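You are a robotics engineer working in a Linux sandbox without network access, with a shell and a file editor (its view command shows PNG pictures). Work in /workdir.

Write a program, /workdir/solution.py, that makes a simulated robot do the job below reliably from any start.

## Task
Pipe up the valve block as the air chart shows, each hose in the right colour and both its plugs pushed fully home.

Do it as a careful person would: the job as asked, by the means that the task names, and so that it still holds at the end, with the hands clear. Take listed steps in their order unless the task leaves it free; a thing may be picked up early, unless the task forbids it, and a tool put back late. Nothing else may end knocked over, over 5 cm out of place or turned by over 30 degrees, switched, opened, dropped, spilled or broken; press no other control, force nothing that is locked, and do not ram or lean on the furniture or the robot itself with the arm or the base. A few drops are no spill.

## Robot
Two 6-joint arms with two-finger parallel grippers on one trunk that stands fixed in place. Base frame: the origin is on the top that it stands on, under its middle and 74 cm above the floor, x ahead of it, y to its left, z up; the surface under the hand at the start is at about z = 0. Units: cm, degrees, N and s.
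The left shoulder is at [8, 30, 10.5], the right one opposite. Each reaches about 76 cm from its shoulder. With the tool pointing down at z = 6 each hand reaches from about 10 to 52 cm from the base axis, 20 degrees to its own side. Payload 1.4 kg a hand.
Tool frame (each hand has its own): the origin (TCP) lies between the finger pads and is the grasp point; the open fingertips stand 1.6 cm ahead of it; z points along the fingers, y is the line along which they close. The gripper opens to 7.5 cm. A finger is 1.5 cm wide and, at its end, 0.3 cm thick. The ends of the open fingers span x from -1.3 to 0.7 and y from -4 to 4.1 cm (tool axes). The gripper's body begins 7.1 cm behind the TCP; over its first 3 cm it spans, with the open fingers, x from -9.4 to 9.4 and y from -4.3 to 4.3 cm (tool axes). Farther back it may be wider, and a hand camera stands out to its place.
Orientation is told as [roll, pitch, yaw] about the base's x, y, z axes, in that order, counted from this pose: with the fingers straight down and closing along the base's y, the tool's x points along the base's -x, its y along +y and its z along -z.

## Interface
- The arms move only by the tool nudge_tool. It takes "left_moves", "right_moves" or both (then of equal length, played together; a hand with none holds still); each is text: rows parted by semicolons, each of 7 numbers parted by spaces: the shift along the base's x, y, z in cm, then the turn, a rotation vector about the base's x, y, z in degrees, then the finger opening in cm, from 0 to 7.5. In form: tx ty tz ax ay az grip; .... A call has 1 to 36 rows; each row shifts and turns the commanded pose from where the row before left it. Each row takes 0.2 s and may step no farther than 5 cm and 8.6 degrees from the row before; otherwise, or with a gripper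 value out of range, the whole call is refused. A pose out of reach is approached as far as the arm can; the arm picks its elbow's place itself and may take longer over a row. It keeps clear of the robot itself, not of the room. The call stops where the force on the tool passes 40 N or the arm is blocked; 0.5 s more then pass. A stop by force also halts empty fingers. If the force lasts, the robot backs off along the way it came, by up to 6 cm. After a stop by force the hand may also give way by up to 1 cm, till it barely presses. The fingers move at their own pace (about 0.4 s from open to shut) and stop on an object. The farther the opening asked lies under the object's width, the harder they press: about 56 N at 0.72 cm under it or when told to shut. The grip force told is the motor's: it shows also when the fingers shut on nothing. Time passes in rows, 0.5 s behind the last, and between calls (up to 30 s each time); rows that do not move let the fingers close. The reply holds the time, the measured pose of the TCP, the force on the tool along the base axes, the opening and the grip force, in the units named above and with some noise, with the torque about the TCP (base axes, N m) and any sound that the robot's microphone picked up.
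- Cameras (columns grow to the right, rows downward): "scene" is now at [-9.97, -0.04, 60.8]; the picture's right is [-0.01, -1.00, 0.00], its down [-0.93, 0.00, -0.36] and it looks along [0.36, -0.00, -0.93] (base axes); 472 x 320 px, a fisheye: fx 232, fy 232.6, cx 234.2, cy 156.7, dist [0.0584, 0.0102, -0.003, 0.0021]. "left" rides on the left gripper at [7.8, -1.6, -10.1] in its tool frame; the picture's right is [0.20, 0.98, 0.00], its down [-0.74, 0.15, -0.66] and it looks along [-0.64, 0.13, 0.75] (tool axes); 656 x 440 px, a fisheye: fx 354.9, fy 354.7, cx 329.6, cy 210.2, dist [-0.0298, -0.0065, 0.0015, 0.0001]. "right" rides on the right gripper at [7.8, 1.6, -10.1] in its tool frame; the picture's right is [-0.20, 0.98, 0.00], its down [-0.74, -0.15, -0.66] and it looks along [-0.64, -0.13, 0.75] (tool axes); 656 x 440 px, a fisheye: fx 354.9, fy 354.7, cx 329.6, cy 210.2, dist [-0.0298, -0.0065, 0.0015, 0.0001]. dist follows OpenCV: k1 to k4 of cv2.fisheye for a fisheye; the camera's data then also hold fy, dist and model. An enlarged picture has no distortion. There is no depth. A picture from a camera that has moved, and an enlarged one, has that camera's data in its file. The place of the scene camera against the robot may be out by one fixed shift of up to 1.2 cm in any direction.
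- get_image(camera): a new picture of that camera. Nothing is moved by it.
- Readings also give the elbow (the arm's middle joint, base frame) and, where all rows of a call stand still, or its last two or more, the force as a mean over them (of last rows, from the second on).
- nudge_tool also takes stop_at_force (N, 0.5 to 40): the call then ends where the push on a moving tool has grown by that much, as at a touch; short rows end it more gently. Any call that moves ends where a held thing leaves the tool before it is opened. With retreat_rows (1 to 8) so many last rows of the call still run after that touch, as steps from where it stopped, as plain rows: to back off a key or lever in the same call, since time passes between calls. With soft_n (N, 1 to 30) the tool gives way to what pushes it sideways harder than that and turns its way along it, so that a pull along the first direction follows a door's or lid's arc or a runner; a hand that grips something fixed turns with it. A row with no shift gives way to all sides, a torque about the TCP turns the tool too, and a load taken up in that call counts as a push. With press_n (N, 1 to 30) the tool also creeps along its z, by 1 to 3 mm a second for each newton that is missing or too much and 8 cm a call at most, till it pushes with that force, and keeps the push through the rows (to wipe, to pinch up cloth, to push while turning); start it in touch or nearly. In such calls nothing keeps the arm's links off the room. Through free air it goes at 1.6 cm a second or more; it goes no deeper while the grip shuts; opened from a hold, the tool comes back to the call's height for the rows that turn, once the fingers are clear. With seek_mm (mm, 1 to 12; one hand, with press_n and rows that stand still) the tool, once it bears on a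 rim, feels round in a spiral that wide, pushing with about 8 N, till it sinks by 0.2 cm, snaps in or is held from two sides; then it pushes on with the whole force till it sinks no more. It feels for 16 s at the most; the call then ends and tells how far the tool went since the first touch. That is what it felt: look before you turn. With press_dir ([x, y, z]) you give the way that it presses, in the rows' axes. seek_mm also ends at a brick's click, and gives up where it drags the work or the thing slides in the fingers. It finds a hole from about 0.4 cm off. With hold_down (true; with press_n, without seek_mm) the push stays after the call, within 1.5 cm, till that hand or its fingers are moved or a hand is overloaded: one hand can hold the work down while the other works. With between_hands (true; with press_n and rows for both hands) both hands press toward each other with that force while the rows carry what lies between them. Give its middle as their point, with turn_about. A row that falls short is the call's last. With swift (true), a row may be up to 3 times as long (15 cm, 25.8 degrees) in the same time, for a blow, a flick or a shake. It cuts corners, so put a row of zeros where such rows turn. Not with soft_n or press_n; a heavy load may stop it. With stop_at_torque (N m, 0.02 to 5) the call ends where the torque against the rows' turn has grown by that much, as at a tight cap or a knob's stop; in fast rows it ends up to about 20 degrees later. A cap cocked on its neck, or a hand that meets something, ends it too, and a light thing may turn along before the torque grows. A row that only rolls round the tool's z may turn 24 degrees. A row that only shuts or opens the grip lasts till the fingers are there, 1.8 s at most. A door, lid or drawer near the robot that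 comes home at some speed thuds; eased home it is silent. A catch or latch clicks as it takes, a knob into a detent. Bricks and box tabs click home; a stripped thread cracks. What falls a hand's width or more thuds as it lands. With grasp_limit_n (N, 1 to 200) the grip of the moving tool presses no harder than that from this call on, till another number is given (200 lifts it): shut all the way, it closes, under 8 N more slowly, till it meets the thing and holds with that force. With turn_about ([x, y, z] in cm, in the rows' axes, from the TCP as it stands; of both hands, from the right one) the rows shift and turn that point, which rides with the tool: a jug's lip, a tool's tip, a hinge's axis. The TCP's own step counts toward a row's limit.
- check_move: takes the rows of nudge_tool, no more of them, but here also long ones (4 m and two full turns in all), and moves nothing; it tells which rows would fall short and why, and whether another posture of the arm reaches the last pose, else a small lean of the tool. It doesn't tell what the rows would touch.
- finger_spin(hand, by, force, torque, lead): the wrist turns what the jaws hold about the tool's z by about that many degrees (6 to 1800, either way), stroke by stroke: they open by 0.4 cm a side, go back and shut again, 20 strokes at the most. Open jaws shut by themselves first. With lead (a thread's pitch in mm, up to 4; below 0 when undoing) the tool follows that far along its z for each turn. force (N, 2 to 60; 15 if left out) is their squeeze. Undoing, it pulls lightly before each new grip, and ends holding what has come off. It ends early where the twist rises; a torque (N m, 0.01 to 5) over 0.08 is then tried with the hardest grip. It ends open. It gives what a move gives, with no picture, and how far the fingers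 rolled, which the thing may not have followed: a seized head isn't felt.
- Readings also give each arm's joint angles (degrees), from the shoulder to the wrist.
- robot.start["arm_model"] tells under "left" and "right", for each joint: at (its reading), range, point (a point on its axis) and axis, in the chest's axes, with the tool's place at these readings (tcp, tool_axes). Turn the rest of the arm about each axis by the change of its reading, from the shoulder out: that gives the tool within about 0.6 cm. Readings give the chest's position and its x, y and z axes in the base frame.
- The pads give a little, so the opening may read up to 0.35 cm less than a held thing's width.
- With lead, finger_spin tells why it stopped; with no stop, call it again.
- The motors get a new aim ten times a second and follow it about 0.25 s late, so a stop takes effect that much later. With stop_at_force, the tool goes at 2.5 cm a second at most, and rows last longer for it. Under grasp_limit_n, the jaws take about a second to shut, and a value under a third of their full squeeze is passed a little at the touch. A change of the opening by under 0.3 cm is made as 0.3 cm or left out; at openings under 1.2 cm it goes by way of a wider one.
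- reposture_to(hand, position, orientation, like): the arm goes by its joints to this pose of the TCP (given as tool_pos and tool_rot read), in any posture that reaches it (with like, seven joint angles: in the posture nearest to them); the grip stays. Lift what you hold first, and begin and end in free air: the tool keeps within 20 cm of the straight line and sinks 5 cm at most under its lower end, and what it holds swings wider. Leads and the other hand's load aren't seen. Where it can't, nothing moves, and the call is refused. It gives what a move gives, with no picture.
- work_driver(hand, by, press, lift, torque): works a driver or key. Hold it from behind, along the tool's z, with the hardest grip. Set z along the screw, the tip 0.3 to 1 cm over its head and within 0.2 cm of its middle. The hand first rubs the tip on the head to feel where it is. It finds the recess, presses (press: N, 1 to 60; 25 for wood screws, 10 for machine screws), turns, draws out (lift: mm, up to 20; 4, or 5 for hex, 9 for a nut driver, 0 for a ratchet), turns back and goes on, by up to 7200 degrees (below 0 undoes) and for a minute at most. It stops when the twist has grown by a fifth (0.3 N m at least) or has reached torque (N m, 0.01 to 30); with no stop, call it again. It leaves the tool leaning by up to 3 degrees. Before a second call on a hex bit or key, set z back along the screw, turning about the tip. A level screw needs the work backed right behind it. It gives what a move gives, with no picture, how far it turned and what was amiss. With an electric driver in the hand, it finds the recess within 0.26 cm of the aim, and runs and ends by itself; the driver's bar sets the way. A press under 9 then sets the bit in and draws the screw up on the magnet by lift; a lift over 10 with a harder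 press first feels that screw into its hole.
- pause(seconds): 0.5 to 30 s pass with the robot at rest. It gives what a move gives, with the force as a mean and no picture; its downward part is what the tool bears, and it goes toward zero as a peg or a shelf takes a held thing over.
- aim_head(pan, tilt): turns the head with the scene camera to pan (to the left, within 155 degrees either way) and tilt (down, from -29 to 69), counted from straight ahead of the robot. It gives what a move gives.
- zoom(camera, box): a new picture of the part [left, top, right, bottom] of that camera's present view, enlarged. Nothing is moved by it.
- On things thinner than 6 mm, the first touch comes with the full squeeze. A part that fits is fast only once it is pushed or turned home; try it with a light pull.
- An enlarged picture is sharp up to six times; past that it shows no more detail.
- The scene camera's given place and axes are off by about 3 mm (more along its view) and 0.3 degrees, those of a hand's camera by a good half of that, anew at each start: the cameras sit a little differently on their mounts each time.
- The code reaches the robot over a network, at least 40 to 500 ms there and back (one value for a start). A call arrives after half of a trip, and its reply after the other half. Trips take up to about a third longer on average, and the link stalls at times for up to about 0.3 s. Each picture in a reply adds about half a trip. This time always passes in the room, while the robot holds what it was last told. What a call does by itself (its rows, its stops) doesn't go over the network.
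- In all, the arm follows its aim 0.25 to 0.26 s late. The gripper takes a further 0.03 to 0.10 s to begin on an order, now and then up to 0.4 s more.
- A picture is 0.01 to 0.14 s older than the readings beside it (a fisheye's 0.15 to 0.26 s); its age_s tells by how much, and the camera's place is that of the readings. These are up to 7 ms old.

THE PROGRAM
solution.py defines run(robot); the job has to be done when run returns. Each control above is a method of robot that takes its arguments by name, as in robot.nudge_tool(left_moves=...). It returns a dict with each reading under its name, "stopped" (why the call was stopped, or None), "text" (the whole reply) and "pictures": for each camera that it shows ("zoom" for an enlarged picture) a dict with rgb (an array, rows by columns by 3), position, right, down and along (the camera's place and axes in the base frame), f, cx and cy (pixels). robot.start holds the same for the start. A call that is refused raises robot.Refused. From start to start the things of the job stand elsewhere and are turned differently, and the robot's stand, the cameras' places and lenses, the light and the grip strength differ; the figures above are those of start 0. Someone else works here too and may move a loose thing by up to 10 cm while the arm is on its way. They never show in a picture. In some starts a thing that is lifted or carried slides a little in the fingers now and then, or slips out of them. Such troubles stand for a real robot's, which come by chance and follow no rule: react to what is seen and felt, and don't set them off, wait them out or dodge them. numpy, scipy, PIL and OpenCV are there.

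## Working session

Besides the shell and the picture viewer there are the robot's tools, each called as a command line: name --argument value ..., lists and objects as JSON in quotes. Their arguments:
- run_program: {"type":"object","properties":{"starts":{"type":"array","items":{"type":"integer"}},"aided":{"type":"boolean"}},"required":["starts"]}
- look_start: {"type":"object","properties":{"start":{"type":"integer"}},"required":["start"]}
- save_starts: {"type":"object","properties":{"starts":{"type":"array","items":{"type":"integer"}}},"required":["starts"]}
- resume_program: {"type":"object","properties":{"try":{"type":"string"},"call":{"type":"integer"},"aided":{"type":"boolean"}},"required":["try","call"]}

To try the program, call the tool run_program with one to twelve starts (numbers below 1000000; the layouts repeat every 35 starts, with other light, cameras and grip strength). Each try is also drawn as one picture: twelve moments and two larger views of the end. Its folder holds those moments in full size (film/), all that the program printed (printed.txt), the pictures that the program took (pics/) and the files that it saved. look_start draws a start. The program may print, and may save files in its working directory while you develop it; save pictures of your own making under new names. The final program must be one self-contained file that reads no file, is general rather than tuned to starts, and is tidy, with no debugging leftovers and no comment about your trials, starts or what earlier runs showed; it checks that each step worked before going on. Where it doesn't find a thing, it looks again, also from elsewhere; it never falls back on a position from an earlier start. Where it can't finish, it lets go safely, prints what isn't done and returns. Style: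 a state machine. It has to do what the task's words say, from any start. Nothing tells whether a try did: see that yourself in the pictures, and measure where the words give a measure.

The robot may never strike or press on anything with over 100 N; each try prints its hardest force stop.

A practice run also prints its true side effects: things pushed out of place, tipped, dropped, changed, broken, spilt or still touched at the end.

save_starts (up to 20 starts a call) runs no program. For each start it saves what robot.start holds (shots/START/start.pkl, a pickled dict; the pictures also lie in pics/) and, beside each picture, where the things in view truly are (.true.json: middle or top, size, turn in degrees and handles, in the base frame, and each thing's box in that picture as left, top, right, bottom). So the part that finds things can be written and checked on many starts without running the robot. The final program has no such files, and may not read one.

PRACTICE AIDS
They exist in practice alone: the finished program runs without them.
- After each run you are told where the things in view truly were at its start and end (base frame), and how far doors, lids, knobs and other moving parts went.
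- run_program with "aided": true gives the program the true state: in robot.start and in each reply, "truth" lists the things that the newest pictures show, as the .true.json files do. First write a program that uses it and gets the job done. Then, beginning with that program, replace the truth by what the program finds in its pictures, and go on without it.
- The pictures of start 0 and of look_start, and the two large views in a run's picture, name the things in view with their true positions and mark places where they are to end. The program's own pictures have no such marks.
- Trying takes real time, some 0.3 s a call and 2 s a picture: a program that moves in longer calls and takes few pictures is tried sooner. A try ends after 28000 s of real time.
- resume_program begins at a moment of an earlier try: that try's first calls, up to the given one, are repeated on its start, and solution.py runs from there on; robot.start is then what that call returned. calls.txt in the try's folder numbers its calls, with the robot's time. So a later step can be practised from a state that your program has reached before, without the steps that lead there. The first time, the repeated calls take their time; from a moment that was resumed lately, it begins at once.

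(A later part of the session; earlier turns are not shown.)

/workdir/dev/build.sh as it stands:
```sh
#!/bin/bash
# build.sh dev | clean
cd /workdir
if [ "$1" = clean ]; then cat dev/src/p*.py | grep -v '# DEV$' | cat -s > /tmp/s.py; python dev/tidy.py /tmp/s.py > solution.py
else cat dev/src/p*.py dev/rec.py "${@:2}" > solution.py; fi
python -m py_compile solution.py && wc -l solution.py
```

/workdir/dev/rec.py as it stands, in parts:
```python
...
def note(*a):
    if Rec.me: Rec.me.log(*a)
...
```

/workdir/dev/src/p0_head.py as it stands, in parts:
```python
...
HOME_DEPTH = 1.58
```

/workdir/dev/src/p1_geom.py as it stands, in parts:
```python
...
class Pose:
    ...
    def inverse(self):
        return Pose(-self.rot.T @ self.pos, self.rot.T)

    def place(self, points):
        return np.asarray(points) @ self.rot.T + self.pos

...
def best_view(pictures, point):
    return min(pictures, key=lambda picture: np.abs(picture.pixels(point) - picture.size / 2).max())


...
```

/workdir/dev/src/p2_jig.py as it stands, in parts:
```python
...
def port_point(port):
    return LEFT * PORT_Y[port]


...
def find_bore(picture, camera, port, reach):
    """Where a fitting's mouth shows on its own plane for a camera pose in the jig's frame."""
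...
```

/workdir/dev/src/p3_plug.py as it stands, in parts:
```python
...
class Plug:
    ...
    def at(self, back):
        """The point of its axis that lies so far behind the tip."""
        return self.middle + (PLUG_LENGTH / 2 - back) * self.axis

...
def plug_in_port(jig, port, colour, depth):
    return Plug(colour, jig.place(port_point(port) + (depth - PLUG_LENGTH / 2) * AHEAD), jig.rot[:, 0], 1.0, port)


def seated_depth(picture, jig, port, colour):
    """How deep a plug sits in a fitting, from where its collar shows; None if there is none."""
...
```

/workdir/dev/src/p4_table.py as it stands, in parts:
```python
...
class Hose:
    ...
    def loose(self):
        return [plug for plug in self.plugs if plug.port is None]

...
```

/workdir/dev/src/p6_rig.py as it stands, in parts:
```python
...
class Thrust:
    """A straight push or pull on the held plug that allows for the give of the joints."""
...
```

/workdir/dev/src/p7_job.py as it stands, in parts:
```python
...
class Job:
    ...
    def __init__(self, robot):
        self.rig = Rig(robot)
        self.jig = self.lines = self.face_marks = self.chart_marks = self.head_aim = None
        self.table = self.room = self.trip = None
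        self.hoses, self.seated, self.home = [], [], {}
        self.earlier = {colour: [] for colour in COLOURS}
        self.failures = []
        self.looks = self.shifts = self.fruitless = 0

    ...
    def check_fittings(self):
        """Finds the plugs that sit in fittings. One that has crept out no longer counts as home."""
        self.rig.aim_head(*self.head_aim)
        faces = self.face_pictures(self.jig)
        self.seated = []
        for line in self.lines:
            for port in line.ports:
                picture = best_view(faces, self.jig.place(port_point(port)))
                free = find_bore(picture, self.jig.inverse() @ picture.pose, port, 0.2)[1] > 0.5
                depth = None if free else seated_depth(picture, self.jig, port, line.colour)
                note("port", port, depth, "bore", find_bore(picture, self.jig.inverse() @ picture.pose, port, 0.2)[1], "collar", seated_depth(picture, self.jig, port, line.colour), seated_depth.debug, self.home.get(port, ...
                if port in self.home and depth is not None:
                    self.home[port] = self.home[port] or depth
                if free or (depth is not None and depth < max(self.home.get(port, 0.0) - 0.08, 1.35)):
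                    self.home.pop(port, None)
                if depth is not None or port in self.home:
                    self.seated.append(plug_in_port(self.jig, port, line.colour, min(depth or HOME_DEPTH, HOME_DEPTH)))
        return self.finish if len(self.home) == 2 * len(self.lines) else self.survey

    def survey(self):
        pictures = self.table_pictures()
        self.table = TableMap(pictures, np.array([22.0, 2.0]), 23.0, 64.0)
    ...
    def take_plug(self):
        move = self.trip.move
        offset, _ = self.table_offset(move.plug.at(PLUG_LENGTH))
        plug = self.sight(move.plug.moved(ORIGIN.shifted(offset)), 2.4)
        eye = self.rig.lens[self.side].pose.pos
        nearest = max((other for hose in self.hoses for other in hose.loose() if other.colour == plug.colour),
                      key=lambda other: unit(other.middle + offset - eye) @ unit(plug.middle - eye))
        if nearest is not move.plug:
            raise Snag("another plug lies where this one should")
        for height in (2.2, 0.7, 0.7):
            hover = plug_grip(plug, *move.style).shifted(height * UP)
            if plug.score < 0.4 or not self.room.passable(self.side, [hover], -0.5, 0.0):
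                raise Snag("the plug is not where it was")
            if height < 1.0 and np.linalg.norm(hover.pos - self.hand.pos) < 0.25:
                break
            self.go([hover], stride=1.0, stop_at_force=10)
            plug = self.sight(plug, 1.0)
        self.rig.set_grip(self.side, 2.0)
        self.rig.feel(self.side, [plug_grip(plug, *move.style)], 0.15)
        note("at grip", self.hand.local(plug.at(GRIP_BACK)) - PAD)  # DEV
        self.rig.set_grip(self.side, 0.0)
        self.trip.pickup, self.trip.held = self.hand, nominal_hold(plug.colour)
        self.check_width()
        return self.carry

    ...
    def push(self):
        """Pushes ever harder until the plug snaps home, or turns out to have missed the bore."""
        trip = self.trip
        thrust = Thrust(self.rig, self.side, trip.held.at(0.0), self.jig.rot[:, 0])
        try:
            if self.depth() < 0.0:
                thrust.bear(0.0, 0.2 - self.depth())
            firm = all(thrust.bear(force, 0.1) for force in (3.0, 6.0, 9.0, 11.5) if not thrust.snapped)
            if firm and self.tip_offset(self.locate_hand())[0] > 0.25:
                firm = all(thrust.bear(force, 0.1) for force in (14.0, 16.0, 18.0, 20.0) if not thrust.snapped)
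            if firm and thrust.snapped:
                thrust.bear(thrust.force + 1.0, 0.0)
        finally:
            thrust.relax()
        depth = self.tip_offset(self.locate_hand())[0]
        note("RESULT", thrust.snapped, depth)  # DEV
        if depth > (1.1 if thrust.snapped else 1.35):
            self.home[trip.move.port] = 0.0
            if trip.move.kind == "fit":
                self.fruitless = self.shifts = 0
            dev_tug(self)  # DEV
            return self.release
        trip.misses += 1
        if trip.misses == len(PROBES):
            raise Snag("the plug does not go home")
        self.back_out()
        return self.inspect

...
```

```bash
cd /workdir/dev; python - <<'EOF'
p='src/p7_job.py'; s=open(p).read()
def rep(a,b):
    global s
    assert s.count(a)==1,a
    s=s.replace(a,b)
def between(a,b,new):
    global s
    i=s.index(a); j=s.index(b,i); s=s[:i]+new+s[j:]
between("        self.seated = []\n        for line","        return self.finish if",'''        self.seated = []
        for port, colour in ((port, line.colour) for line in self.lines for port in line.ports if port not in self.free):
            picture = best_view(faces, self.jig.place(port_point(port)))
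            depth = seated_depth(picture, self.jig, port, colour)
            note("port", port, depth, "bore", find_bore(picture, self.jig.inverse() @ picture.pose, port, 0.2)[1], "collar", seated_depth.debug, self.home.get(port, "-"))  # DEV
            if find_bore(picture, self.jig.inverse() @ picture.pose, port, 0.2)[1] > 0.55:
                self.free.add(port)
                self.home.pop(port, None)
            elif depth is not None:
                self.seated.append(plug_in_port(self.jig, port, colour, min(depth, HOME_DEPTH)))
                if depth < max(self.home.get(port, 0.0) - 0.08, 1.35):
                    self.home.pop(port, None)
                elif port in self.home:
                    self.home[port] = self.home[port] or depth
            elif port in self.home:
                self.seated.append(plug_in_port(self.jig, port, colour, HOME_DEPTH))
''')
rep("self.hoses, self.seated, self.home = [], [], {}","self.hoses, self.seated, self.free, self.home = [], [], set(), {}")
rep("        thrust = Thrust(self.rig, self.side, trip.held.at(0.0), self.jig.rot[:, 0])\n","        self.free.discard(trip.move.port)\n        thrust = Thrust(self.rig, self.side, trip.held.at(0.0), self.jig.rot[:, 0])\n")
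rep("for other in hose.loose() if other.colour == plug.colour),","for other in hose.loose() if other.score and other.colour == plug.colour),")
open(p,'w').write(s)
EOF
echo "DEV_TUG=[0,5,9]" > /tmp/x.py; ./build.sh dev /tmp/x.py
```

```text
1759 solution.py
```

run_program --starts '[1,3,4,5,6,7,8,9,10,11]' --aided true

```text
start 1: the program ran to its end; ended at 1108 s after 598 calls; force stops 0; side effects: none; picture: runs/014_start1/film.png
truly, at the start (base frame, cm): blue air hose middle [25.9, 22.4, 0.3]; blue hose plug middle [20.5, 40.6, 0.7], turned -165.0 degrees; blue hose plug middle [31.4, 4.1, 0.7], turned 17.0 degrees; blue air hose middle [15.1, 14.4, 0.3]; blue hose plug middle [18.4, 33.2, 0.7], turned 171.0 degrees; blue hose plug middle [11.6, -4.3, 0.7], turned 169.0 degrees; orange air hose middle [25.5, -16.0, 0.3]; orange hose plug middle [22.4, 2.8, 0.7], turned -174.0 degrees; orange hose plug middle [29.1, -34.7, 0.7], turned 10.0 degrees; orange air hose middle [19.6, -24.1, 0.4]; orange hose plug middle [26.4, -6.3, 0.7], turned -119.0 degrees; white air hose middle [16.5, -5.4, 0.6]; white hose plug middle [8.8, 17.6, 0.7], turned 26.0 degrees; white hose plug middle [21.6, -29.4, 0.7], turned -156.0 degrees; blue stock tote middle [32.0, 60.0, 3.8], turned -90.0 degrees; blue stock tote middle [62.0, 60.0, 3.8], turned -90.0 degrees
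truly, at the end (base frame, cm): blue air hose middle [27.9, 14.4, 3.0]; blue hose plug middle [36.6, 25.0, 4.5], turned -90.0 degrees; blue hose plug middle [36.8, 4.0, 4.5], turned 171.0 degrees; blue air hose middle [26.9, 13.3, 3.0]; blue hose plug middle [36.8, 18.0, 4.5], turned 89.0 degrees; blue hose plug middle [36.8, 8.0, 4.5], turned 90.0 degrees; orange air hose middle [27.9, -13.6, 2.4]; orange hose plug middle [36.8, -4.0, 4.5], turned 89.0 degrees; orange hose plug middle [36.8, -23.0, 4.5], turned -92.0 degrees; orange air hose middle [19.4, -24.0, 0.5]; orange hose plug middle [26.7, -6.3, 0.7], turned -28.0 degrees; orange hose plug middle [13.8, -42.1, 0.6], turned 167.0 degrees; white air hose middle [27.1, -16.8, 2.7]; white hose plug middle [36.8, 0.0, 4.5], turned -90.0 degrees; white hose plug middle [36.6, -33.5, 4.5], turned -91.0 degrees; blue stock tote middle [32.0, -60.0, 3.8], turned -90.0 degrees
Not done, as the hand did not arrive: a orange hose

start 3: the program ran to its end; ended at 635 s after 400 calls; force stops 0; side effects: none; picture: runs/014_start3/film.png
truly, at the start (base frame, cm): blue air hose middle [21.4, 12.1, 0.7]; blue hose plug middle [23.1, 30.3, 0.6], turned 7.0 degrees; blue hose plug middle [11.3, -3.0, 0.7], turned 133.0 degrees; blue air hose middle [31.4, 26.6, 0.3]; blue hose plug middle [29.7, 45.6, 0.7], turned -176.0 degrees; blue hose plug middle [33.1, 7.6, 0.7], turned 6.0 degrees; orange air hose middle [33.7, -27.9, 0.3]; orange hose plug middle [32.0, -8.9, 0.7], turned -176.0 degrees; orange hose plug middle [35.5, -46.8, 0.7], turned 6.0 degrees; orange air hose middle [14.4, -13.1, 0.4]; orange hose plug middle [11.0, 5.5, 0.7], turned 18.0 degrees; white air hose middle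 [17.8, 9.9, 0.3]; white hose plug middle [16.6, -14.6, 0.7], turned -9.0 degrees; blue stock tote middle [32.0, 60.0, 3.8], turned -90.0 degrees; blue stock tote middle [62.0, 60.0, 3.8], turned -90.0 degrees; blue stock tote middle [32.0, -60.0, 3.8], turned -90.0 degrees
truly, at the end (base frame, cm): blue air hose middle [26.9, 13.2, 3.0]; blue air hose middle [28.1, 14.4, 3.0]; orange air hose middle [33.7, -27.9, 0.3]; orange hose plug middle [32.0, -8.9, 0.7], turned -176.0 degrees; orange hose plug middle [35.5, -46.8, 0.7], turned 6.0 degrees; orange air hose middle [23.0, -12.6, 1.7]; orange hose plug middle [18.7, -29.6, 0.7], turned -175.0 degrees; white air hose middle [17.8, 9.9, 0.4]; white hose plug middle [16.9, -14.6, 0.6], turned -8.0 degrees
Not done, as the hand did not arrive: a white hose, a orange hose, a orange hose

start 4: the program ran to its end; ended at 1031 s after 597 calls; force stops 0; side effects: none; picture: runs/014_start4/film.png
truly, at the start (base frame, cm): blue air hose middle [33.2, 27.7, 0.3]; blue hose plug middle [33.9, 46.8, 0.7], turned 177.0 degrees; blue hose plug middle [32.5, 8.7, 0.7], turned -1.0 degrees; blue air hose middle [25.4, 26.6, 0.3]; blue hose plug middle [23.0, 45.5, 0.7], turned -174.0 degrees; blue hose plug middle [27.8, 7.7, 0.7], turned 8.0 degrees; orange air hose middle [31.3, -22.6, 0.3]; orange hose plug middle [31.3, -3.5, 0.7], turned 179.0 degrees; orange hose plug middle [31.3, -41.6, 0.7], turned 1.0 degrees; orange air hose middle [20.9, -14.8, 0.4]; orange hose plug middle [16.0, 3.6, 0.7], turned 13.0 degrees; orange hose plug middle [25.3, -33.3, 0.6], turned -167.0 degrees; white air hose middle [16.0, 5.3, 0.5]; white hose plug middle [14.5, 29.2, 0.6], turned 9.0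 degrees; white hose plug middle [8.2, -16.7, 0.6], turned 141.0 degrees; blue stock tote middle [32.0, 60.0, 3.8], turned -90.0 degrees
truly, at the end (base frame, cm): blue air hose middle [27.0, 13.4, 2.6]; blue hose plug middle [36.8, 8.0, 4.5], turned 91.0 degrees; blue air hose middle [27.9, 14.6, 2.9]; blue hose plug middle [36.8, 4.0, 4.5], turned 98.0 degrees; orange air hose middle [27.0, -12.9, 2.7]; orange hose plug middle [36.8, -8.0, 4.5], turned -89.0 degrees; orange hose plug middle [36.8, -18.0, 4.5], turned -90.0 degrees; orange air hose middle [27.8, -13.8, 2.6]; orange hose plug middle [36.8, -4.0, 4.5], turned -88.0 degrees; orange hose plug middle [36.8, -23.0, 4.5], turned -91.0 degrees; white air hose middle [27.3, -16.3, 2.8]; white hose plug middle [36.8, 0.0, 4.5], turned 86.0 degrees; white hose plug middle [36.7, -33.5, 4.5], turned -89.0 degrees
All hoses are fitted.

start 5: the program ran to its end; ended at 1103 s after 612 calls; force stops 0; side effects: none; picture: runs/014_start5/film.png
truly, at the start (base frame, cm): blue air hose middle [32.4, 25.5, 0.3]; blue hose plug middle [33.3, 44.5, 0.7], turned 176.0 degrees; blue hose plug middle [31.5, 6.5, 0.7], turned -2.0 degrees; blue air hose middle [18.8, 13.0, 0.6]; blue hose plug middle [24.8, 31.0, 0.6], turned -17.0 degrees; blue hose plug middle [10.1, -3.8, 0.7], turned 159.0 degrees; orange air hose middle [27.6, -16.9, 0.6]; orange hose plug middle [18.8, -0.3, 0.6], turned 36.0 degrees; orange hose plug middle [31.8, -35.2, 0.6], turned -172.0 degrees; orange air hose middle [14.7, -12.9, 0.4]; orange hose plug middle [13.9, 6.1, 0.6], turned 2.0 degrees; white air hose middle [25.1, -6.1, 0.3]; white hose plug middle [28.5, 18.2, 0.7], turned -7.0 degrees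; white hose plug middle [21.7, -30.5, 0.7], turned -8.0 degrees; blue stock tote middle [32.0, 60.0, 3.8], turned -90.0 degrees; blue stock tote middle [62.0, 60.0, 3.8], turned -90.0 degrees
truly, at the end (base frame, cm): blue air hose middle [28.0, 14.5, 3.0]; blue air hose middle [26.8, 13.1, 3.0]; orange air hose middle [27.5, -13.5, 3.0]; orange hose plug middle [36.8, -23.0, 4.5], turned -90.0 degrees; orange air hose middle [26.8, -12.7, 3.2]; orange hose plug middle [36.9, -18.0, 4.5], turned -90.0 degrees; white air hose middle [27.5, -16.8, 2.2]; white hose plug middle [36.8, -33.5, 4.5], turned -91.0 degrees
All hoses are fitted.

start 6: the program ran to its end; ended at 935 s after 588 calls; force stops 0; side effects: none; picture: runs/014_start6/film.png
truly, at the start (base frame, cm): blue air hose middle [33.0, 21.5, 0.3]; blue hose plug middle [34.3, 40.5, 0.7], turned 1.0 degrees; blue hose plug middle [31.2, 2.6, 0.7], turned 156.0 degrees; blue air hose middle [31.4, 28.5, 0.6]; blue hose plug middle [28.7, 47.4, 0.6], turned -175.0 degrees; blue hose plug middle [35.7, 10.0, 0.7], turned 10.0 degrees; orange air hose middle [21.7, -11.9, 0.3]; orange hose plug middle [22.0, 7.1, 0.7], turned 178.0 degrees; orange hose plug middle [21.4, -30.9, 0.7], turned 0.0 degrees; orange air hose middle [30.1, -24.9, 0.3]; orange hose plug middle [32.7, -6.0, 0.7], turned 171.0 degrees; orange hose plug middle [27.7, -43.8, 0.7], turned -7.0 degrees; white air hose middle [18.1, -6.2, 0.3]; white hose plug middle [19.7, 18.2, 0.7], turned -3.0 degrees; white hose plug middle [16.7, -30.8, 0.7], turned -3.0 degrees; blue stock tote middle [32.0, 60.0, 3.8], turned -90.0 degrees
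truly, at the end (base frame, cm): blue air hose middle [28.0, 14.5, 2.9]; blue air hose middle [26.9, 13.2, 3.1]; blue hose plug middle [36.8, 18.0, 4.5], turned 89.0 degrees; orange air hose middle [27.6, -13.4, 3.3]; orange hose plug middle [36.9, -23.0, 4.5], turned -90.0 degrees; orange air hose middle [26.9, -12.9, 2.7]; orange hose plug middle [36.8, -18.0, 4.5], turned -92.0 degrees; white air hose middle [21.3, -13.2, 1.5]; white hose plug middle [21.2, -35.1, 0.7], turned -158.0 degrees
Not done, as the hand did not arrive: a white hose

start 7: the program ran to its end; ended at 1903 s after 981 calls; force stops 1, the hardest at 40 N; side effects: none; picture: runs/014_start7/film.png
truly, at the start (base frame, cm): blue air hose middle [32.1, 29.1, 0.3]; blue hose plug middle [34.3, 48.0, 0.7], turned 172.0 degrees; blue hose plug middle [29.9, 10.2, 0.7], turned -6.0 degrees; blue air hose middle [17.9, 26.5, 0.5]; blue hose plug middle [18.4, 45.6, 0.6], turned 180.0 degrees; blue hose plug middle [18.0, 7.5, 0.7], turned -7.0 degrees; orange air hose middle [25.2, -8.2, 0.3]; orange hose plug middle [22.4, 10.6, 0.7], turned -173.0 degrees; orange hose plug middle [28.1, -27.0, 0.7], turned 9.0 degrees; orange air hose middle [33.5, -12.9, 0.3]; orange hose plug middle [33.4, 6.2, 0.7], turned 179.0 degrees; orange hose plug middle [33.6, -31.9, 0.7], turned 1.0 degrees; white air hose middle [17.0, 4.7, 0.3]; white hose plug middle [21.7, 28.8, 0.7], turned -10.0 degrees; white hose plug middle [12.3, -19.4, 0.7], turned -11.0 degrees; blue stock tote middle [32.0, -55.0, 3.8], turned -90.0 degrees
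truly, at the end (base frame, cm): blue air hose middle [28.1, 19.4, 2.8]; blue air hose middle [28.8, 14.0, 3.3]; orange air hose middle [27.9, -8.2, 2.1]; orange hose plug middle [36.8, -18.0, 4.5], turned -93.0 degrees; orange air hose middle [33.5, -12.9, 0.4]; orange hose plug middle [33.7, 6.2, 0.6], turned 180.0 degrees; orange hose plug middle [33.8, -31.9, 0.6], turned 2.0 degrees; white air hose middle [25.8, -7.4, 1.9]; white hose plug middle [29.5, -28.9, 0.7], turned -128.0 degrees
Not done, as the hand did not arrive: a white hose, a orange hose

start 8: the program crashed; ended at 535 s after 300 calls; force stops 0; side effects: none; picture: runs/014_start8/film.png
truly, at the start (base frame, cm): blue air hose middle [30.9, 28.2, 0.3]; blue hose plug middle [27.8, 47.0, 0.7], turned -172.0 degrees; blue hose plug middle [34.1, 9.4, 0.7], turned 10.0 degrees; blue air hose middle [15.6, 27.5, 0.5]; blue hose plug middle [13.8, 46.5, 0.6], turned -174.0 degrees; blue hose plug middle [18.1, 8.6, 0.7], turned 0.0 degrees; orange air hose middle [27.6, -1.2, 0.3]; orange hose plug middle [24.6, 17.6, 0.7], turned -172.0 degrees; orange hose plug middle [30.6, -20.0, 0.7], turned 10.0 degrees; orange air hose middle [13.9, 5.2, 0.3]; orange hose plug middle [15.1, 24.3, 0.7], turned -1.0 degrees; orange hose plug middle [12.8, -13.8, 0.7], turned 0.0 degrees; white air hose middle [17.4, 19.7, 0.3]; white hose plug middle [20.7, 44.1, 0.7], turned -7.0 degrees; white hose plug middle [14.2, -4.6, 0.7], turned -7.0 degrees; blue stock tote middle [32.0, -45.0, 3.8], turned -90.0 degrees
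truly, at the end (base frame, cm): blue air hose middle [29.7, 23.5, 2.8]; blue hose plug middle [36.8, 33.0, 4.5], turned -89.0 degrees; blue hose plug middle [36.8, 22.9, 4.5], turned -86.0 degrees; blue air hose middle [17.1, 21.6, 0.5]; blue hose plug middle [13.9, 40.4, 0.6], turned -172.0 degrees; blue hose plug middle [22.0, 3.3, 0.7], turned 7.0 degrees; orange air hose middle [31.0, 5.9, 4.2]; orange hose plug middle [36.6, 11.1, 4.5], turned 92.0 degrees; orange air hose middle [11.9, 5.0, 0.4]; orange hose plug middle [11.3, 24.1, 0.6], turned 3.0 degrees; orange hose plug middle [12.5, -14.0, 0.6], turned -179.0 degrees; white air hose middle [23.2, 2.4, 1.2]; white hose plug middle [36.8, 15.0, 4.5], turned -77.0 degrees; white hose plug middle [22.1, -20.7, 0.6], turned -171.0 degrees
Traceback (most recent call last):
  File "solution.py", line 1703, in run
    Job(robot).run()  # DEV
    ~~~~~~~~~~~~~~^^
  File "solution.py", line 1348, in run
    state = state()
  File "solution.py", line 1444, in plan
    move = next((push for push in pushes if push), None) or planner.next_move()
                                                            ~~~~~~~~~~~~~~~~~^^
  File "solution.py", line 1074, in next_move
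    shifts = [move for want in wanted for move in self.shifts_of(*want)]
                                                  ~~~~~~~~~~~~~~^^^^^^^
  File "solution.py", line 1151, in shifts_of
    ease = min(np.mean([self.room.awkwardness(side, plug_grip(laid).shifted(slip * AHEAD)) for slip in (-2, 2)])
  File "solution.py", line 1152, in <genexpr>
    + min(self.port_costs[side, port] for port in ports) for side in SIDES)
      ~~~^^^^^^^^^^^^^^^^^^^^^^^^^^^^^^^^^^^^^^^^^^^^^^^
ValueError: min() iterable argument is empty

start 9: the program crashed; ended at 1171 s after 681 calls; force stops 0; side effects: none; picture: runs/014_start9/film.png
truly, at the start (base frame, cm): blue air hose middle [33.5, 22.2, 0.4]; blue hose plug middle [32.6, 41.2, 0.6], turned -177.0 degrees; blue hose plug middle [34.8, 3.2, 0.7], turned 4.0 degrees; blue air hose middle [20.7, 30.9, 0.3]; blue hose plug middle [25.7, 49.2, 0.7], turned -19.0 degrees; blue hose plug middle [16.8, 12.3, 0.7], turned 165.0 degrees; orange air hose middle [32.0, -20.9, 0.4]; orange hose plug middle [30.5, -1.9, 1.2], turned 173.0 degrees; orange hose plug middle [34.6, -39.7, 0.6], turned 7.0 degrees; orange air hose middle [28.5, -10.4, 0.5]; orange hose plug middle [33.2, 7.9, 0.9], turned -26.0 degrees; orange hose plug middle [26.9, -29.3, 0.6], turned 178.0 degrees; white air hose middle [28.1, 10.5, 0.3]; white hose plug middle [23.3, 34.6, 0.7], turned 10.0 degrees; white hose plug middle [33.2, -13.5, 0.7], turned 10.0 degrees; blue stock tote middle [32.0, -55.0, 3.8], turned -90.0 degrees
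truly, at the end (base frame, cm): blue air hose middle [27.2, 16.3, 1.6]; blue hose plug middle [36.9, 23.0, 4.5], turned 90.0 degrees; blue hose plug middle [35.3, 4.1, 0.7], turned 43.0 degrees; blue air hose middle [30.9, 16.1, 3.8]; blue hose plug middle [36.7, 29.9, 4.5], turned -83.0 degrees; blue hose plug middle [36.8, 9.0, 4.5], turned -94.0 degrees; orange air hose middle [31.8, -20.9, 0.4]; orange hose plug middle [34.1, -39.8, 0.6], turned -173.0 degrees; orange air hose middle [30.3, -2.3, 3.4]; orange hose plug middle [36.8, -2.9, 4.5], turned -92.0 degrees; white air hose middle [32.2, 1.4, 2.7]; white hose plug middle [36.8, 5.0, 4.5], turned 103.0 degrees
Traceback (most recent call last):
  File "solution.py", line 1703, in run
    Job(robot).run()  # DEV
    ~~~~~~~~~~~~~~^^
  File "solution.py", line 1348, in run
    state = state()
  File "solution.py", line 1444, in plan
    move = next((push for push in pushes if push), None) or planner.next_move()
                                                            ~~~~~~~~~~~~~~~~~^^
  File "solution.py", line 1074, in next_move
    shifts = [move for want in wanted for move in self.shifts_of(*want)]
                                                  ~~~~~~~~~~~~~~^^^^^^^
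  File "solution.py", line 1151, in shifts_of
    ease = min(np.mean([self.room.awkwardness(side, plug_grip(laid).shifted(slip * AHEAD)) for slip in (-2, 2)])
  File "solution.py", line 1152, in <genexpr>
    + min(self.port_costs[side, port] for port in ports) for side in SIDES)
      ~~~^^^^^^^^^^^^^^^^^^^^^^^^^^^^^^^^^^^^^^^^^^^^^^^
ValueError: min() iterable argument is empty

start 10: the program ran to its end; ended at 1357 s after 778 calls; force stops 0; side effects: none; picture: runs/014_start10/film.png
truly, at the start (base frame, cm): blue air hose middle [32.2, 39.0, 0.3]; blue hose plug middle [31.5, 58.0, 0.7], turned -179.0 degrees; blue hose plug middle [33.0, 20.0, 0.7], turned 3.0 degrees; blue air hose middle [21.0, 35.7, 0.3]; blue hose plug middle [18.4, 54.5, 0.7], turned -173.0 degrees; blue hose plug middle [23.8, 16.8, 0.7], turned 9.0 degrees; orange air hose middle [30.4, -16.6, 0.3]; orange hose plug middle [31.8, 2.4, 0.7], turned 174.0 degrees; orange hose plug middle [29.0, -35.6, 0.7], turned -4.0 degrees; orange air hose middle [25.6, -13.7, 0.3]; orange hose plug middle [27.7, 5.3, 0.7], turned 173.0 degrees; orange hose plug middle [23.6, -32.6, 0.7], turned -6.0 degrees; white air hose middle [18.0, 9.1, 0.3]; white hose plug middle [18.4, -15.5, 0.7], turned 1.0 degrees; blue stock tote middle [32.0, -50.0, 3.8], turned -90.0 degrees; blue stock tote middle [62.0, -50.0, 3.8], turned -90.0 degrees
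truly, at the end (base frame, cm): blue air hose middle [27.0, 23.7, 2.5]; blue hose plug middle [36.8, 28.0, 4.5], turned 89.0 degrees; blue air hose middle [28.3, 24.3, 2.3]; blue hose plug middle [36.8, 35.0, 4.5], turned -88.0 degrees; orange air hose middle [27.7, -4.2, 2.5]; orange hose plug middle [36.8, -8.0, 4.5], turned 94.0 degrees; orange air hose middle [28.0, -3.1, 3.3]; orange hose plug middle [36.8, -13.0, 4.5], turned -91.0 degrees; white air hose middle [27.1, -6.5, 2.4]; white hose plug middle [36.8, -23.5, 4.5], turned -91.0 degrees
All hoses are fitted.

start 11: the program ran to its end; ended at 2140 s after 1355 calls; force stops 0; side effects: none; picture: runs/014_start11/film.png
truly, at the start (base frame, cm): blue air hose middle [30.9, 27.6, 0.3]; blue hose plug middle [32.9, 46.6, 0.7], turned 173.0 degrees; blue hose plug middle [28.9, 8.7, 0.7], turned -5.0 degrees; blue air hose middle [14.1, 16.8, 0.3]; blue hose plug middle [11.2, -2.0, 0.7], turned -11.0 degrees; orange air hose middle [31.7, -18.9, 0.3]; orange hose plug middle [31.2, 0.1, 0.7], turned -180.0 degrees; orange hose plug middle [32.2, -37.9, 0.7], turned 2.0 degrees; orange air hose middle [16.2, -12.7, 0.5]; orange hose plug middle [22.1, 5.2, 0.7], turned 156.0 degrees; white air hose middle [18.1, -11.5, 0.3]; white hose plug middle [16.2, 12.9, 0.7], turned 5.0 degrees; white hose plug middle [20.1, -36.0, 0.7], turned 5.0 degrees; blue stock tote middle [32.0, 60.0, 3.8], turned -90.0 degrees; blue stock tote middle [62.0, 60.0, 3.8], turned -90.0 degrees; blue stock tote middle [32.0, -60.0, 3.8], turned -90.0 degrees
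truly, at the end (base frame, cm): blue air hose middle [28.5, 14.4, 3.3]; blue hose plug middle [36.8, 25.0, 4.5], turned -90.0 degrees; blue hose plug middle [36.8, 4.0, 4.5], turned -96.0 degrees; blue air hose middle [26.8, 12.9, 3.4]; blue hose plug middle [36.8, 18.0, 4.5], turned -90.0 degrees; blue hose plug middle [36.8, 8.0, 4.5], turned -90.0 degrees; orange air hose middle [27.7, -13.5, 2.8]; orange hose plug middle [36.7, -4.0, 4.5], turned -66.0 degrees; orange hose plug middle [36.8, -23.0, 4.5], turned -91.0 degrees; orange air hose middle [26.9, -12.9, 3.0]; orange hose plug middle [36.8, -8.0, 4.5], turned 90.0 degrees; orange hose plug middle [36.8, -18.0, 4.5], turned 93.0 degrees; white air hose middle [27.5, -16.8, 2.1]; white hose plug middle [36.9, 0.0, 4.5], turned -88.0 degrees; white hose plug middle [36.8, -33.5, 4.5], turned 95.0 degrees
All hoses are fitted.
```

```bash
cd /workdir; ls; ls dev dev/src; wc -l dev/src/*; ls runs | tail -20
```

```text
__pycache__
dev
pics
runs
shots
solution.py
start0
dev:
a1.py
a2.py
a3.py
a4.py
base.py
build.sh
cam.py
drift.py
e1.py
e2.py
e3.py
e4.py
e5.py
e6.py
e7.py
e8.py
e9.py
grips.py
held.pkl
heldset.py
heldtest.py
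lib.py
mont.py
offs.py
rec.py
src
sumlog.py
t1.py
t10.py
t11.py
t12.py
t13.py
t14.py
t15.py
t16.py
t17.py
t18.py
t19.py
t2.py
t20.py
t21.py
t22.py
t23.py
t24.py
t3.py
t4.py
t5.py
t6.py
t7.py
t8.py
t9.py
t_ik.py
v.py

dev/src:
p0_head.py
p1_geom.py
p2_jig.py
p3_plug.py
p4_table.py
p5_plan.py
p6_rig.py
p7_job.py
   46 dev/src/p0_head.py
  269 dev/src/p1_geom.py
  234 dev/src/p2_jig.py
  162 dev/src/p3_plug.py
  196 dev/src/p4_table.py
  262 dev/src/p5_plan.py
  127 dev/src/p6_rig.py
  411 dev/src/p7_job.py
 1707 total
010_start0
010_start1
010_start2
010_start6
011_start0
011_start2
011_start6
012_start0
013_start0
013_start2
014_start1
014_start10
014_start11
014_start3
014_start4
014_start5
014_start6
014_start7
014_start8
014_start9
```

```bash
cd /workdir/dev; cat src/p7_job.py
```

```text
# ---------------------------------------------------------------- the job

HEAD_AIMS = [(0, 52), (10, 58), (-10, 58), (0, 46)]
TABLE_TILES = [(20.0, 62.0), (-22.0, 22.0), (-58.0, -20.0)]
JAW_VIEW = sheet(PAD, AHEAD, LEFT, 2.6, 2.6, 2.6)
INSPECTION = np.array([-STANDOFF, 0.0, -0.8])
PROBES = [(0.0, 0.11), (0.0, 0.14), (0.0, -0.02), (0.0, 0.3), (0.16, 0.11), (-0.16, 0.11), (0.0, -0.2)]
LEAST_LEAN = 35.0
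MOST_FRUITLESS = 14


def box_round(point, half):
    return point + np.array(list(itertools.product((-half, half), (-half, half), (-half / 2, half / 2))))


def nominal_hold(colour):
    """A well-taken plug in the tool's frame."""
    return plug_in_port(ORIGIN, 0, colour, 0.0).moved(port_grip(ORIGIN, 0, 0.0).inverse())


@dataclass
class Trip:
    """What is known during one move, from leaving the parking place to coming back."""
    move: Move
    pickup: Pose = None
    held: Plug = None
    drift: Pose = None
    misses: int = 0
    snags: int = 0


class Job:
    """The state machine. Each state does its step, checks it and returns the next state."""

    def __init__(self, robot):
        self.rig = Rig(robot)
        self.jig = self.lines = self.face_marks = self.chart_marks = self.head_aim = None
        self.table = self.room = self.trip = None
        self.hoses, self.seated, self.free, self.home = [], [], set(), {}
        self.earlier = {colour: [] for colour in COLOURS}
        self.failures = []
        self.looks = self.shifts = self.fruitless = 0

    def run(self):
        state = self.unfold
        while state is not None:
            note("STATE", state.__name__)  # DEV
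            self.rig.robot.tag = state.__name__  # DEV
            try:
                state = state()
            except (Snag, self.rig.robot.Refused) as snag:
                note("SNAG", snag)  # DEV
                state = self.after_snag(snag)

    @property
    def side(self):
        return self.trip.move.side

    @property
    def hand(self):
        return self.rig.pose[self.side]

    def go(self, path, **options):
        self.rig.follow({self.side: path}, **options)

    # Looking and planning.

    def unfold(self):
        self.rig.follow({side: way_to_park(side, self.rig.pose[side]) for side in SIDES})
        return self.locate

    def table_pictures(self):
        return [self.rig.head_picture(np.array([[x, y, 0.0] for x in (5.0, 44.0) for y in span])) for span in TABLE_TILES]

    def face_pictures(self, jig):
        return [self.rig.head_picture(jig.place([[0.0, y + dy, z] for dy in (-11.5, 11.5) for z in (-2.0, 5.0)]))
                for y in (21.0, 0.0, -26.0)]

    def locate(self):
        rig = self.rig
        for aim in HEAD_AIMS:
            rig.aim_head(*aim)
            rough = find_jig_roughly(self.table_pictures())
            if rough is None:
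                continue
            faces = self.face_pictures(rough)
            jig = refine_jig(faces, rough)
            if jig is None:
                continue
            chart = rig.head_picture(jig.place([CHART_FOOT + y * LEFT - height * CHART_DOWN
                                                for y in (-24.0, 24.0) for height in (-2.0, 31.0)]))
            self.lines = read_chart(chart, faces, jig)
            if self.lines:
                self.face_marks, self.chart_marks = face_landmarks(faces, jig), chart_landmarks(chart, jig)
                rig.head_shift = (PORT_Z - jig.pos[2]) * UP
                self.jig = jig.shifted(rig.head_shift)
                note("jig", self.jig.pos, bearing(jig.rot[:, 0]), rig.head_shift, self.lines)  # DEV
                self.head_aim = aim
                return self.survey
        return self.give_up("the valve block or its chart could not be made out")

    def check_fittings(self):
        """Finds the plugs that sit in fittings. One that has crept out no longer counts as home."""
        self.rig.aim_head(*self.head_aim)
        faces = self.face_pictures(self.jig)
        self.seated = []
        for port, colour in ((port, line.colour) for line in self.lines for port in line.ports if port not in self.free):
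            picture = best_view(faces, self.jig.place(port_point(port)))
            depth = seated_depth(picture, self.jig, port, colour)
            note("port", port, depth, "bore", find_bore(picture, self.jig.inverse() @ picture.pose, port, 0.2)[1], "collar", seated_depth.debug, self.home.get(port, "-"))  # DEV
            if find_bore(picture, self.jig.inverse() @ picture.pose, port, 0.2)[1] > 0.55:
                self.free.add(port)
                self.home.pop(port, None)
            elif depth is not None:
                self.seated.append(plug_in_port(self.jig, port, colour, min(depth, HOME_DEPTH)))
                if depth < max(self.home.get(port, 0.0) - 0.08, 1.35):
                    self.home.pop(port, None)
                elif port in self.home:
                    self.home[port] = self.home[port] or depth
            elif port in self.home:
                self.seated.append(plug_in_port(self.jig, port, colour, HOME_DEPTH))
        return self.finish if len(self.home) == 2 * len(self.lines) else self.survey

    def survey(self):
        pictures = self.table_pictures()
        self.table = TableMap(pictures, np.array([22.0, 2.0]), 23.0, 64.0)
        loose = [plug for plug in find_loose_plugs(self.table, self.jig)
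                 if all(np.linalg.norm(plug.middle - self.table.flat(seat.middle)) > 2.5 for seat in self.seated)]
        self.hoses = []
        for colour in COLOURS:
            plugs = [plug for plug in self.seated if plug.colour == colour]
            count = sum(line.colour == colour for line in self.lines)
            if len(plugs) < 2 * count:
                plugs += [plug for plug in loose if plug.colour == colour][:2 * count + 2 - len(plugs)]
            hoses, self.earlier[colour] = find_hoses(self.table, plugs, count, self.earlier[colour])
            self.hoses += hoses
        self.room = Room(self.jig, self.table, [plug.port for plug in self.seated])
        note_survey(self)  # DEV
        return self.plan

    def plan(self):
        if self.fruitless >= MOST_FRUITLESS:
            return self.give_up("too many moves in a row have failed")
        planner = Planner(self.room, self.lines, self.hoses, self.failures, self.shifts)
        pushes = [planner.push_for(plug) for plug in self.seated if plug.port not in self.home]
        move = next((push for push in pushes if push), None) or planner.next_move()
        self.fruitless += 1
        if move is None:
            return self.look_again
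        note("MOVE", move.kind, move.cost, move.side, move.plug.colour, move.plug.middle, bearing(move.plug.axis), "port", move.port, move.style, "grip", move.grip.pos, tool_angles(move.grip.rot), "goal", move.goal and move.goal.pos)  # DEV
        self.trip = Trip(move)
        return self.approach

    def look_again(self):
        self.looks += 1
        self.rig.aim_head(*HEAD_AIMS[self.looks % len(HEAD_AIMS)])
        return self.survey

    # Taking a plug or a hose.

    def approach(self):
        move = self.trip.move
        self.rig.grip[self.side] = OPENING
        self.go(joined(self.side, [self.hand, parking_poses(self.side)[0], move.way_in[0]]) + move.way_in[1:])
        return {"fit": self.take_plug, "shift": self.take_hose, "push": self.regrip}[move.kind]

    def table_offset(self, point):
        """How far from its place in the map the hand camera sees what lies round a point."""
        near = TableMap([self.rig.hand_picture(self.side)], point, 7.0, 7.0)
        note("offset", *self.table.offset_of(near, 3.5))  # DEV
        return self.table.offset_of(near, 3.5)

    def sight(self, guess, reach):
        picture = self.rig.hand_picture(self.side, self.hand.local(box_round(guess.middle, 4.0)))
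        plug = sight_loose_plug(picture, guess, reach)
        note("sight", plug.middle, bearing(plug.axis), plug.axis[2], plug.score, "moved", plug.middle - guess.middle)  # DEV
        return plug

    def take_plug(self):
        move = self.trip.move
        offset, _ = self.table_offset(move.plug.at(PLUG_LENGTH))
        plug = self.sight(move.plug.moved(ORIGIN.shifted(offset)), 2.4)
        eye = self.rig.lens[self.side].pose.pos
        nearest = max((other for hose in self.hoses for other in hose.loose() if other.score and other.colour == plug.colour),
                      key=lambda other: unit(other.middle + offset - eye) @ unit(plug.middle - eye))
        if nearest is not move.plug:
            raise Snag("another plug lies where this one should")
        for height in (2.2, 0.7, 0.7):
            hover = plug_grip(plug, *move.style).shifted(height * UP)
            if plug.score < 0.4 or not self.room.passable(self.side, [hover], -0.5, 0.0):
                raise Snag("the plug is not where it was")
            if height < 1.0 and np.linalg.norm(hover.pos - self.hand.pos) < 0.25:
                break
            self.go([hover], stride=1.0, stop_at_force=10)
            plug = self.sight(plug, 1.0)
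        self.rig.set_grip(self.side, 2.0)
        self.rig.feel(self.side, [plug_grip(plug, *move.style)], 0.15)
        note("at grip", self.hand.local(plug.at(GRIP_BACK)) - PAD)  # DEV
        self.rig.set_grip(self.side, 0.0)
        self.trip.pickup, self.trip.held = self.hand, nominal_hold(plug.colour)
        self.check_width()
        return self.carry

    def check_width(self):
        if not 0.95 < self.rig.width(self.side) < 1.55:
            raise Snag("the fingers do not hold a plug's body")

    def take_hose(self):
        move = self.trip.move
        offset, agreement = self.table_offset(move.grip.pos)
        if agreement < 0.45:
            raise Snag("the hose is not where it was")
        self.go([move.grip.shifted(offset + 2.0 * UP)], stride=1.5)
        self.rig.feel(self.side, [move.grip.shifted(offset - 1.0 * UP)], 0.25)
        self.rig.set_grip(self.side, 0.0)
        self.trip.pickup = self.hand
        if not 0.08 < self.rig.width(self.side) < 1.55:
            raise Snag("the fingers have missed the hose")
        return self.shift

    def shift(self):
        self.shifts += 1
        self.lay_down(self.trip.move.goal.shifted((self.trip.pickup.pos - self.trip.move.grip.pos) * UP))
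        return self.withdraw

    def lay_down(self, goal):
        path = self.room.way_across(self.side, self.hand, goal) or [goal.shifted(LIFT * UP), goal]
        self.go(path[:-1] + [goal.shifted(1.5 * UP)], stride=2.0, stop_at_force=12)
        self.rig.feel(self.side, [goal], 0.25)
        self.rig.set_grip(self.side, OPENING)

    # Fitting a plug.

    def carry(self):
        path = self.room.way_across(self.side, self.hand, self.trip.move.goal)
        if path is None:
            path = self.room.way_across(self.side, self.trip.move.grip, self.trip.move.goal)
        self.go(path, stride=2.0, stop_at_force=12)
        return self.inspect

    def inspect(self):
        """Measures how the plug sits in the fingers, against the plain wall under the fitting."""
        trip = self.trip
        self.check_width()
        self.steer(self.locate_hand(), self.lined_up(INSPECTION))
        picture = self.rig.hand_picture(self.side, JAW_VIEW)
        held = sight_held_plug(picture, trip.held.moved(self.hand), self.hand.rot[:, 1], 5.0).moved(self.hand.inverse())
        nominal = nominal_hold(held.colour)
        pitch, seat = turn_onto(nominal.axis, held.axis)[1], held.at(GRIP_BACK) - PAD
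        note("held", seat, "along", seat @ nominal.axis, "pitch", pitch, held.score)  # DEV
        if held.score < 0.25 or abs(pitch) > 12.0 or np.linalg.norm(seat) > 1.1:
            raise Snag("the plug sits badly in the fingers")
        trip.held = held
        return self.align

    def locate_hand(self):
        """The hand's true pose in the jig's frame."""
        trip = self.trip
        picture = self.rig.hand_picture(self.side)
        for drift in (trip.drift, self.jig.inverse()):
            camera = drift and locate_camera(picture, drift @ picture.pose, self.face_marks, self.chart_marks)
            if camera:
                trip.drift = camera @ picture.pose.inverse()
                return trip.drift @ self.hand
        raise Snag("the hand camera cannot make out the fittings")

    def steer(self, tool, want, gain=1.0):
        """Moves the hand from its true pose in the jig's frame toward another."""
        want = tool.toward(want, gain)
        turn = self.jig.rot @ want.rot @ tool.rot.T @ self.jig.rot.T
        self.go([Pose(self.hand.pos + self.jig.rot @ (want.pos - tool.pos), turn @ self.hand.rot)], stride=0.6, rest=2)

    def tip_offset(self, tool):
        offset = tool.place(self.trip.held.at(0.0)) - port_point(self.trip.move.port)
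        note("   tip", offset, "tilt", turn_onto(AHEAD, tool.rot @ self.trip.held.axis), "tool", tool_angles(tool.rot))  # DEV
        return offset

    def lined_up(self, tip):
        """The hand's pose that holds the plug square to its fitting with its tip at a given offset."""
        held, level = self.trip.held, tool_axes(0.0)
        lean = tool_angles(spin(turn_onto(level @ held.axis, AHEAD)) @ level)[1]
        rot = tool_axes(0.0, max(lean, LEAST_LEAN))
        return Pose(port_point(self.trip.move.port) + tip - rot @ held.at(0.0), rot)

    def align(self):
        target = np.array([0.0, *PROBES[self.trip.misses]])
        tool = self.locate_hand()
        self.tip_offset(tool)  # DEV
        for gap, gain in [(2.0, 1.0), (1.0, 1.0), (0.5, 0.9)] + [(0.25, 0.7)] * 6:
            self.steer(tool, self.lined_up(target - gap * AHEAD), gain)
            tool = self.locate_hand()
            error = self.tip_offset(tool) - target
            if gap < 0.6 and error[0] > -0.55 and np.linalg.norm(error[1:]) < 0.09:
                break
        if np.linalg.norm(error[1:]) > 0.4 or error[0] < -1.0:
            raise Snag("the plug cannot be lined up with its fitting")
        return self.push

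    def push(self):
        """Pushes ever harder until the plug snaps home, or turns out to have missed the bore."""
        trip = self.trip
        self.free.discard(trip.move.port)
        thrust = Thrust(self.rig, self.side, trip.held.at(0.0), self.jig.rot[:, 0])
        try:
            if self.depth() < 0.0:
                thrust.bear(0.0, 0.2 - self.depth())
            firm = all(thrust.bear(force, 0.1) for force in (3.0, 6.0, 9.0, 11.5) if not thrust.snapped)
            if firm and self.tip_offset(self.locate_hand())[0] > 0.25:
                firm = all(thrust.bear(force, 0.1) for force in (14.0, 16.0, 18.0, 20.0) if not thrust.snapped)
            if firm and thrust.snapped:
                thrust.bear(thrust.force + 1.0, 0.0)
        finally:
            thrust.relax()
        depth = self.tip_offset(self.locate_hand())[0]
        note("RESULT", thrust.snapped, depth)  # DEV
        if depth > (1.1 if thrust.snapped else 1.35):
            self.home[trip.move.port] = 0.0
            if trip.move.kind == "fit":
                self.fruitless = self.shifts = 0
            dev_tug(self)  # DEV
            return self.release
        trip.misses += 1
        if trip.misses == len(PROBES):
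            raise Snag("the plug does not go home")
        self.back_out()
        return self.inspect

    def depth(self):
        return (self.trip.drift @ self.hand).place(self.trip.held.at(0.0))[0]

    def back_out(self):
        """Draws the held plug straight back from its fitting."""
        if self.depth() > 0.3:
            thrust = Thrust(self.rig, self.side, self.trip.held.at(0.0), -self.jig.rot[:, 0])
            for force in (2.0, 4.0, 6.0, 8.0, 10.0, 12.0):
                if self.depth() > 0.0:
                    thrust.bear(force, 0.3)
            thrust.relax()
        self.go([self.hand.shifted(-max(STANDOFF + self.depth(), 0.0) * self.jig.rot[:, 0])], stride=0.7)

    def regrip(self):
        """Takes hold of a plug that sits in its fitting but is not home."""
        trip = self.trip
        plug = trip.move.plug.moved(self.jig.inverse())
        want = plug_grip(plug).shifted(-0.1 * AHEAD)
        for back in (3.0, 1.2, 0.0, 0.0):
            self.steer(self.locate_hand(), want.shifted(-back * want.rot[:, 2]))
        self.rig.set_grip(self.side, 0.0)
        trip.held = plug.moved(self.locate_hand().inverse())
        trip.pickup = port_grip(self.jig, trip.move.port, -STANDOFF).shifted((BODY_R + 0.3 - PORT_Z) * UP)
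        self.check_width()
        return self.push

    def release(self):
        self.rig.set_grip(self.side, OPENING)
        self.go([self.hand.shifted(-3.0 * self.hand.rot[:, 2])], stride=1.0)
        return self.withdraw

    def withdraw(self):
        way = self.room.way_in(self.side, self.hand) or self.trip.move.way_in
        path = [self.hand.shifted(2.0 * UP)] + way[::-1]
        self.go(path + joined(self.side, [path[-1]] + parking_poses(self.side)))
        self.trip = None
        return self.check_fittings

    # Mishaps and endings.

    def after_snag(self, snag):
        trip = self.trip
        if trip is None:
            return self.give_up(snag)
        trip.snags += 1
        if trip.snags == 1:
            self.failures.append(trip.move)
        if trip.snags > 4:
            return self.give_up(snag)
        return self.let_go

    def let_go(self):
        """Lays what the hand holds down where it was taken."""
        trip = self.trip
        if self.rig.grip[self.side] == 0.0 and self.rig.width(self.side) > 0.08 and trip.snags < 3:
            if trip.drift and trip.snags == 1:
                self.back_out()
            if np.linalg.norm(self.hand.pos - trip.pickup.pos) > 1.5:
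                self.lay_down(trip.pickup.shifted(0.2 * UP))
        return self.release

    def finish(self):
        print("All hoses are fitted.")

    def give_up(self, reason):
        def stop():
            for side in SIDES:
                if self.rig.grip[side] == 0.0:
                    self.rig.set_grip(side, OPENING)
            missing = [line for line in self.lines or [] if any(port not in self.home for port in line.ports)]
            print(f"Not done, as {reason}:", ", ".join(f"a {line.colour} hose" for line in missing) or "all hoses")
        return stop


def run(robot):
    robot = Rec(robot)  # DEV
    try:  # DEV
        Job(robot).run()  # DEV
    finally:  # DEV
        robot.save()  # DEV
    return  # DEV
    Job(robot).run()
```

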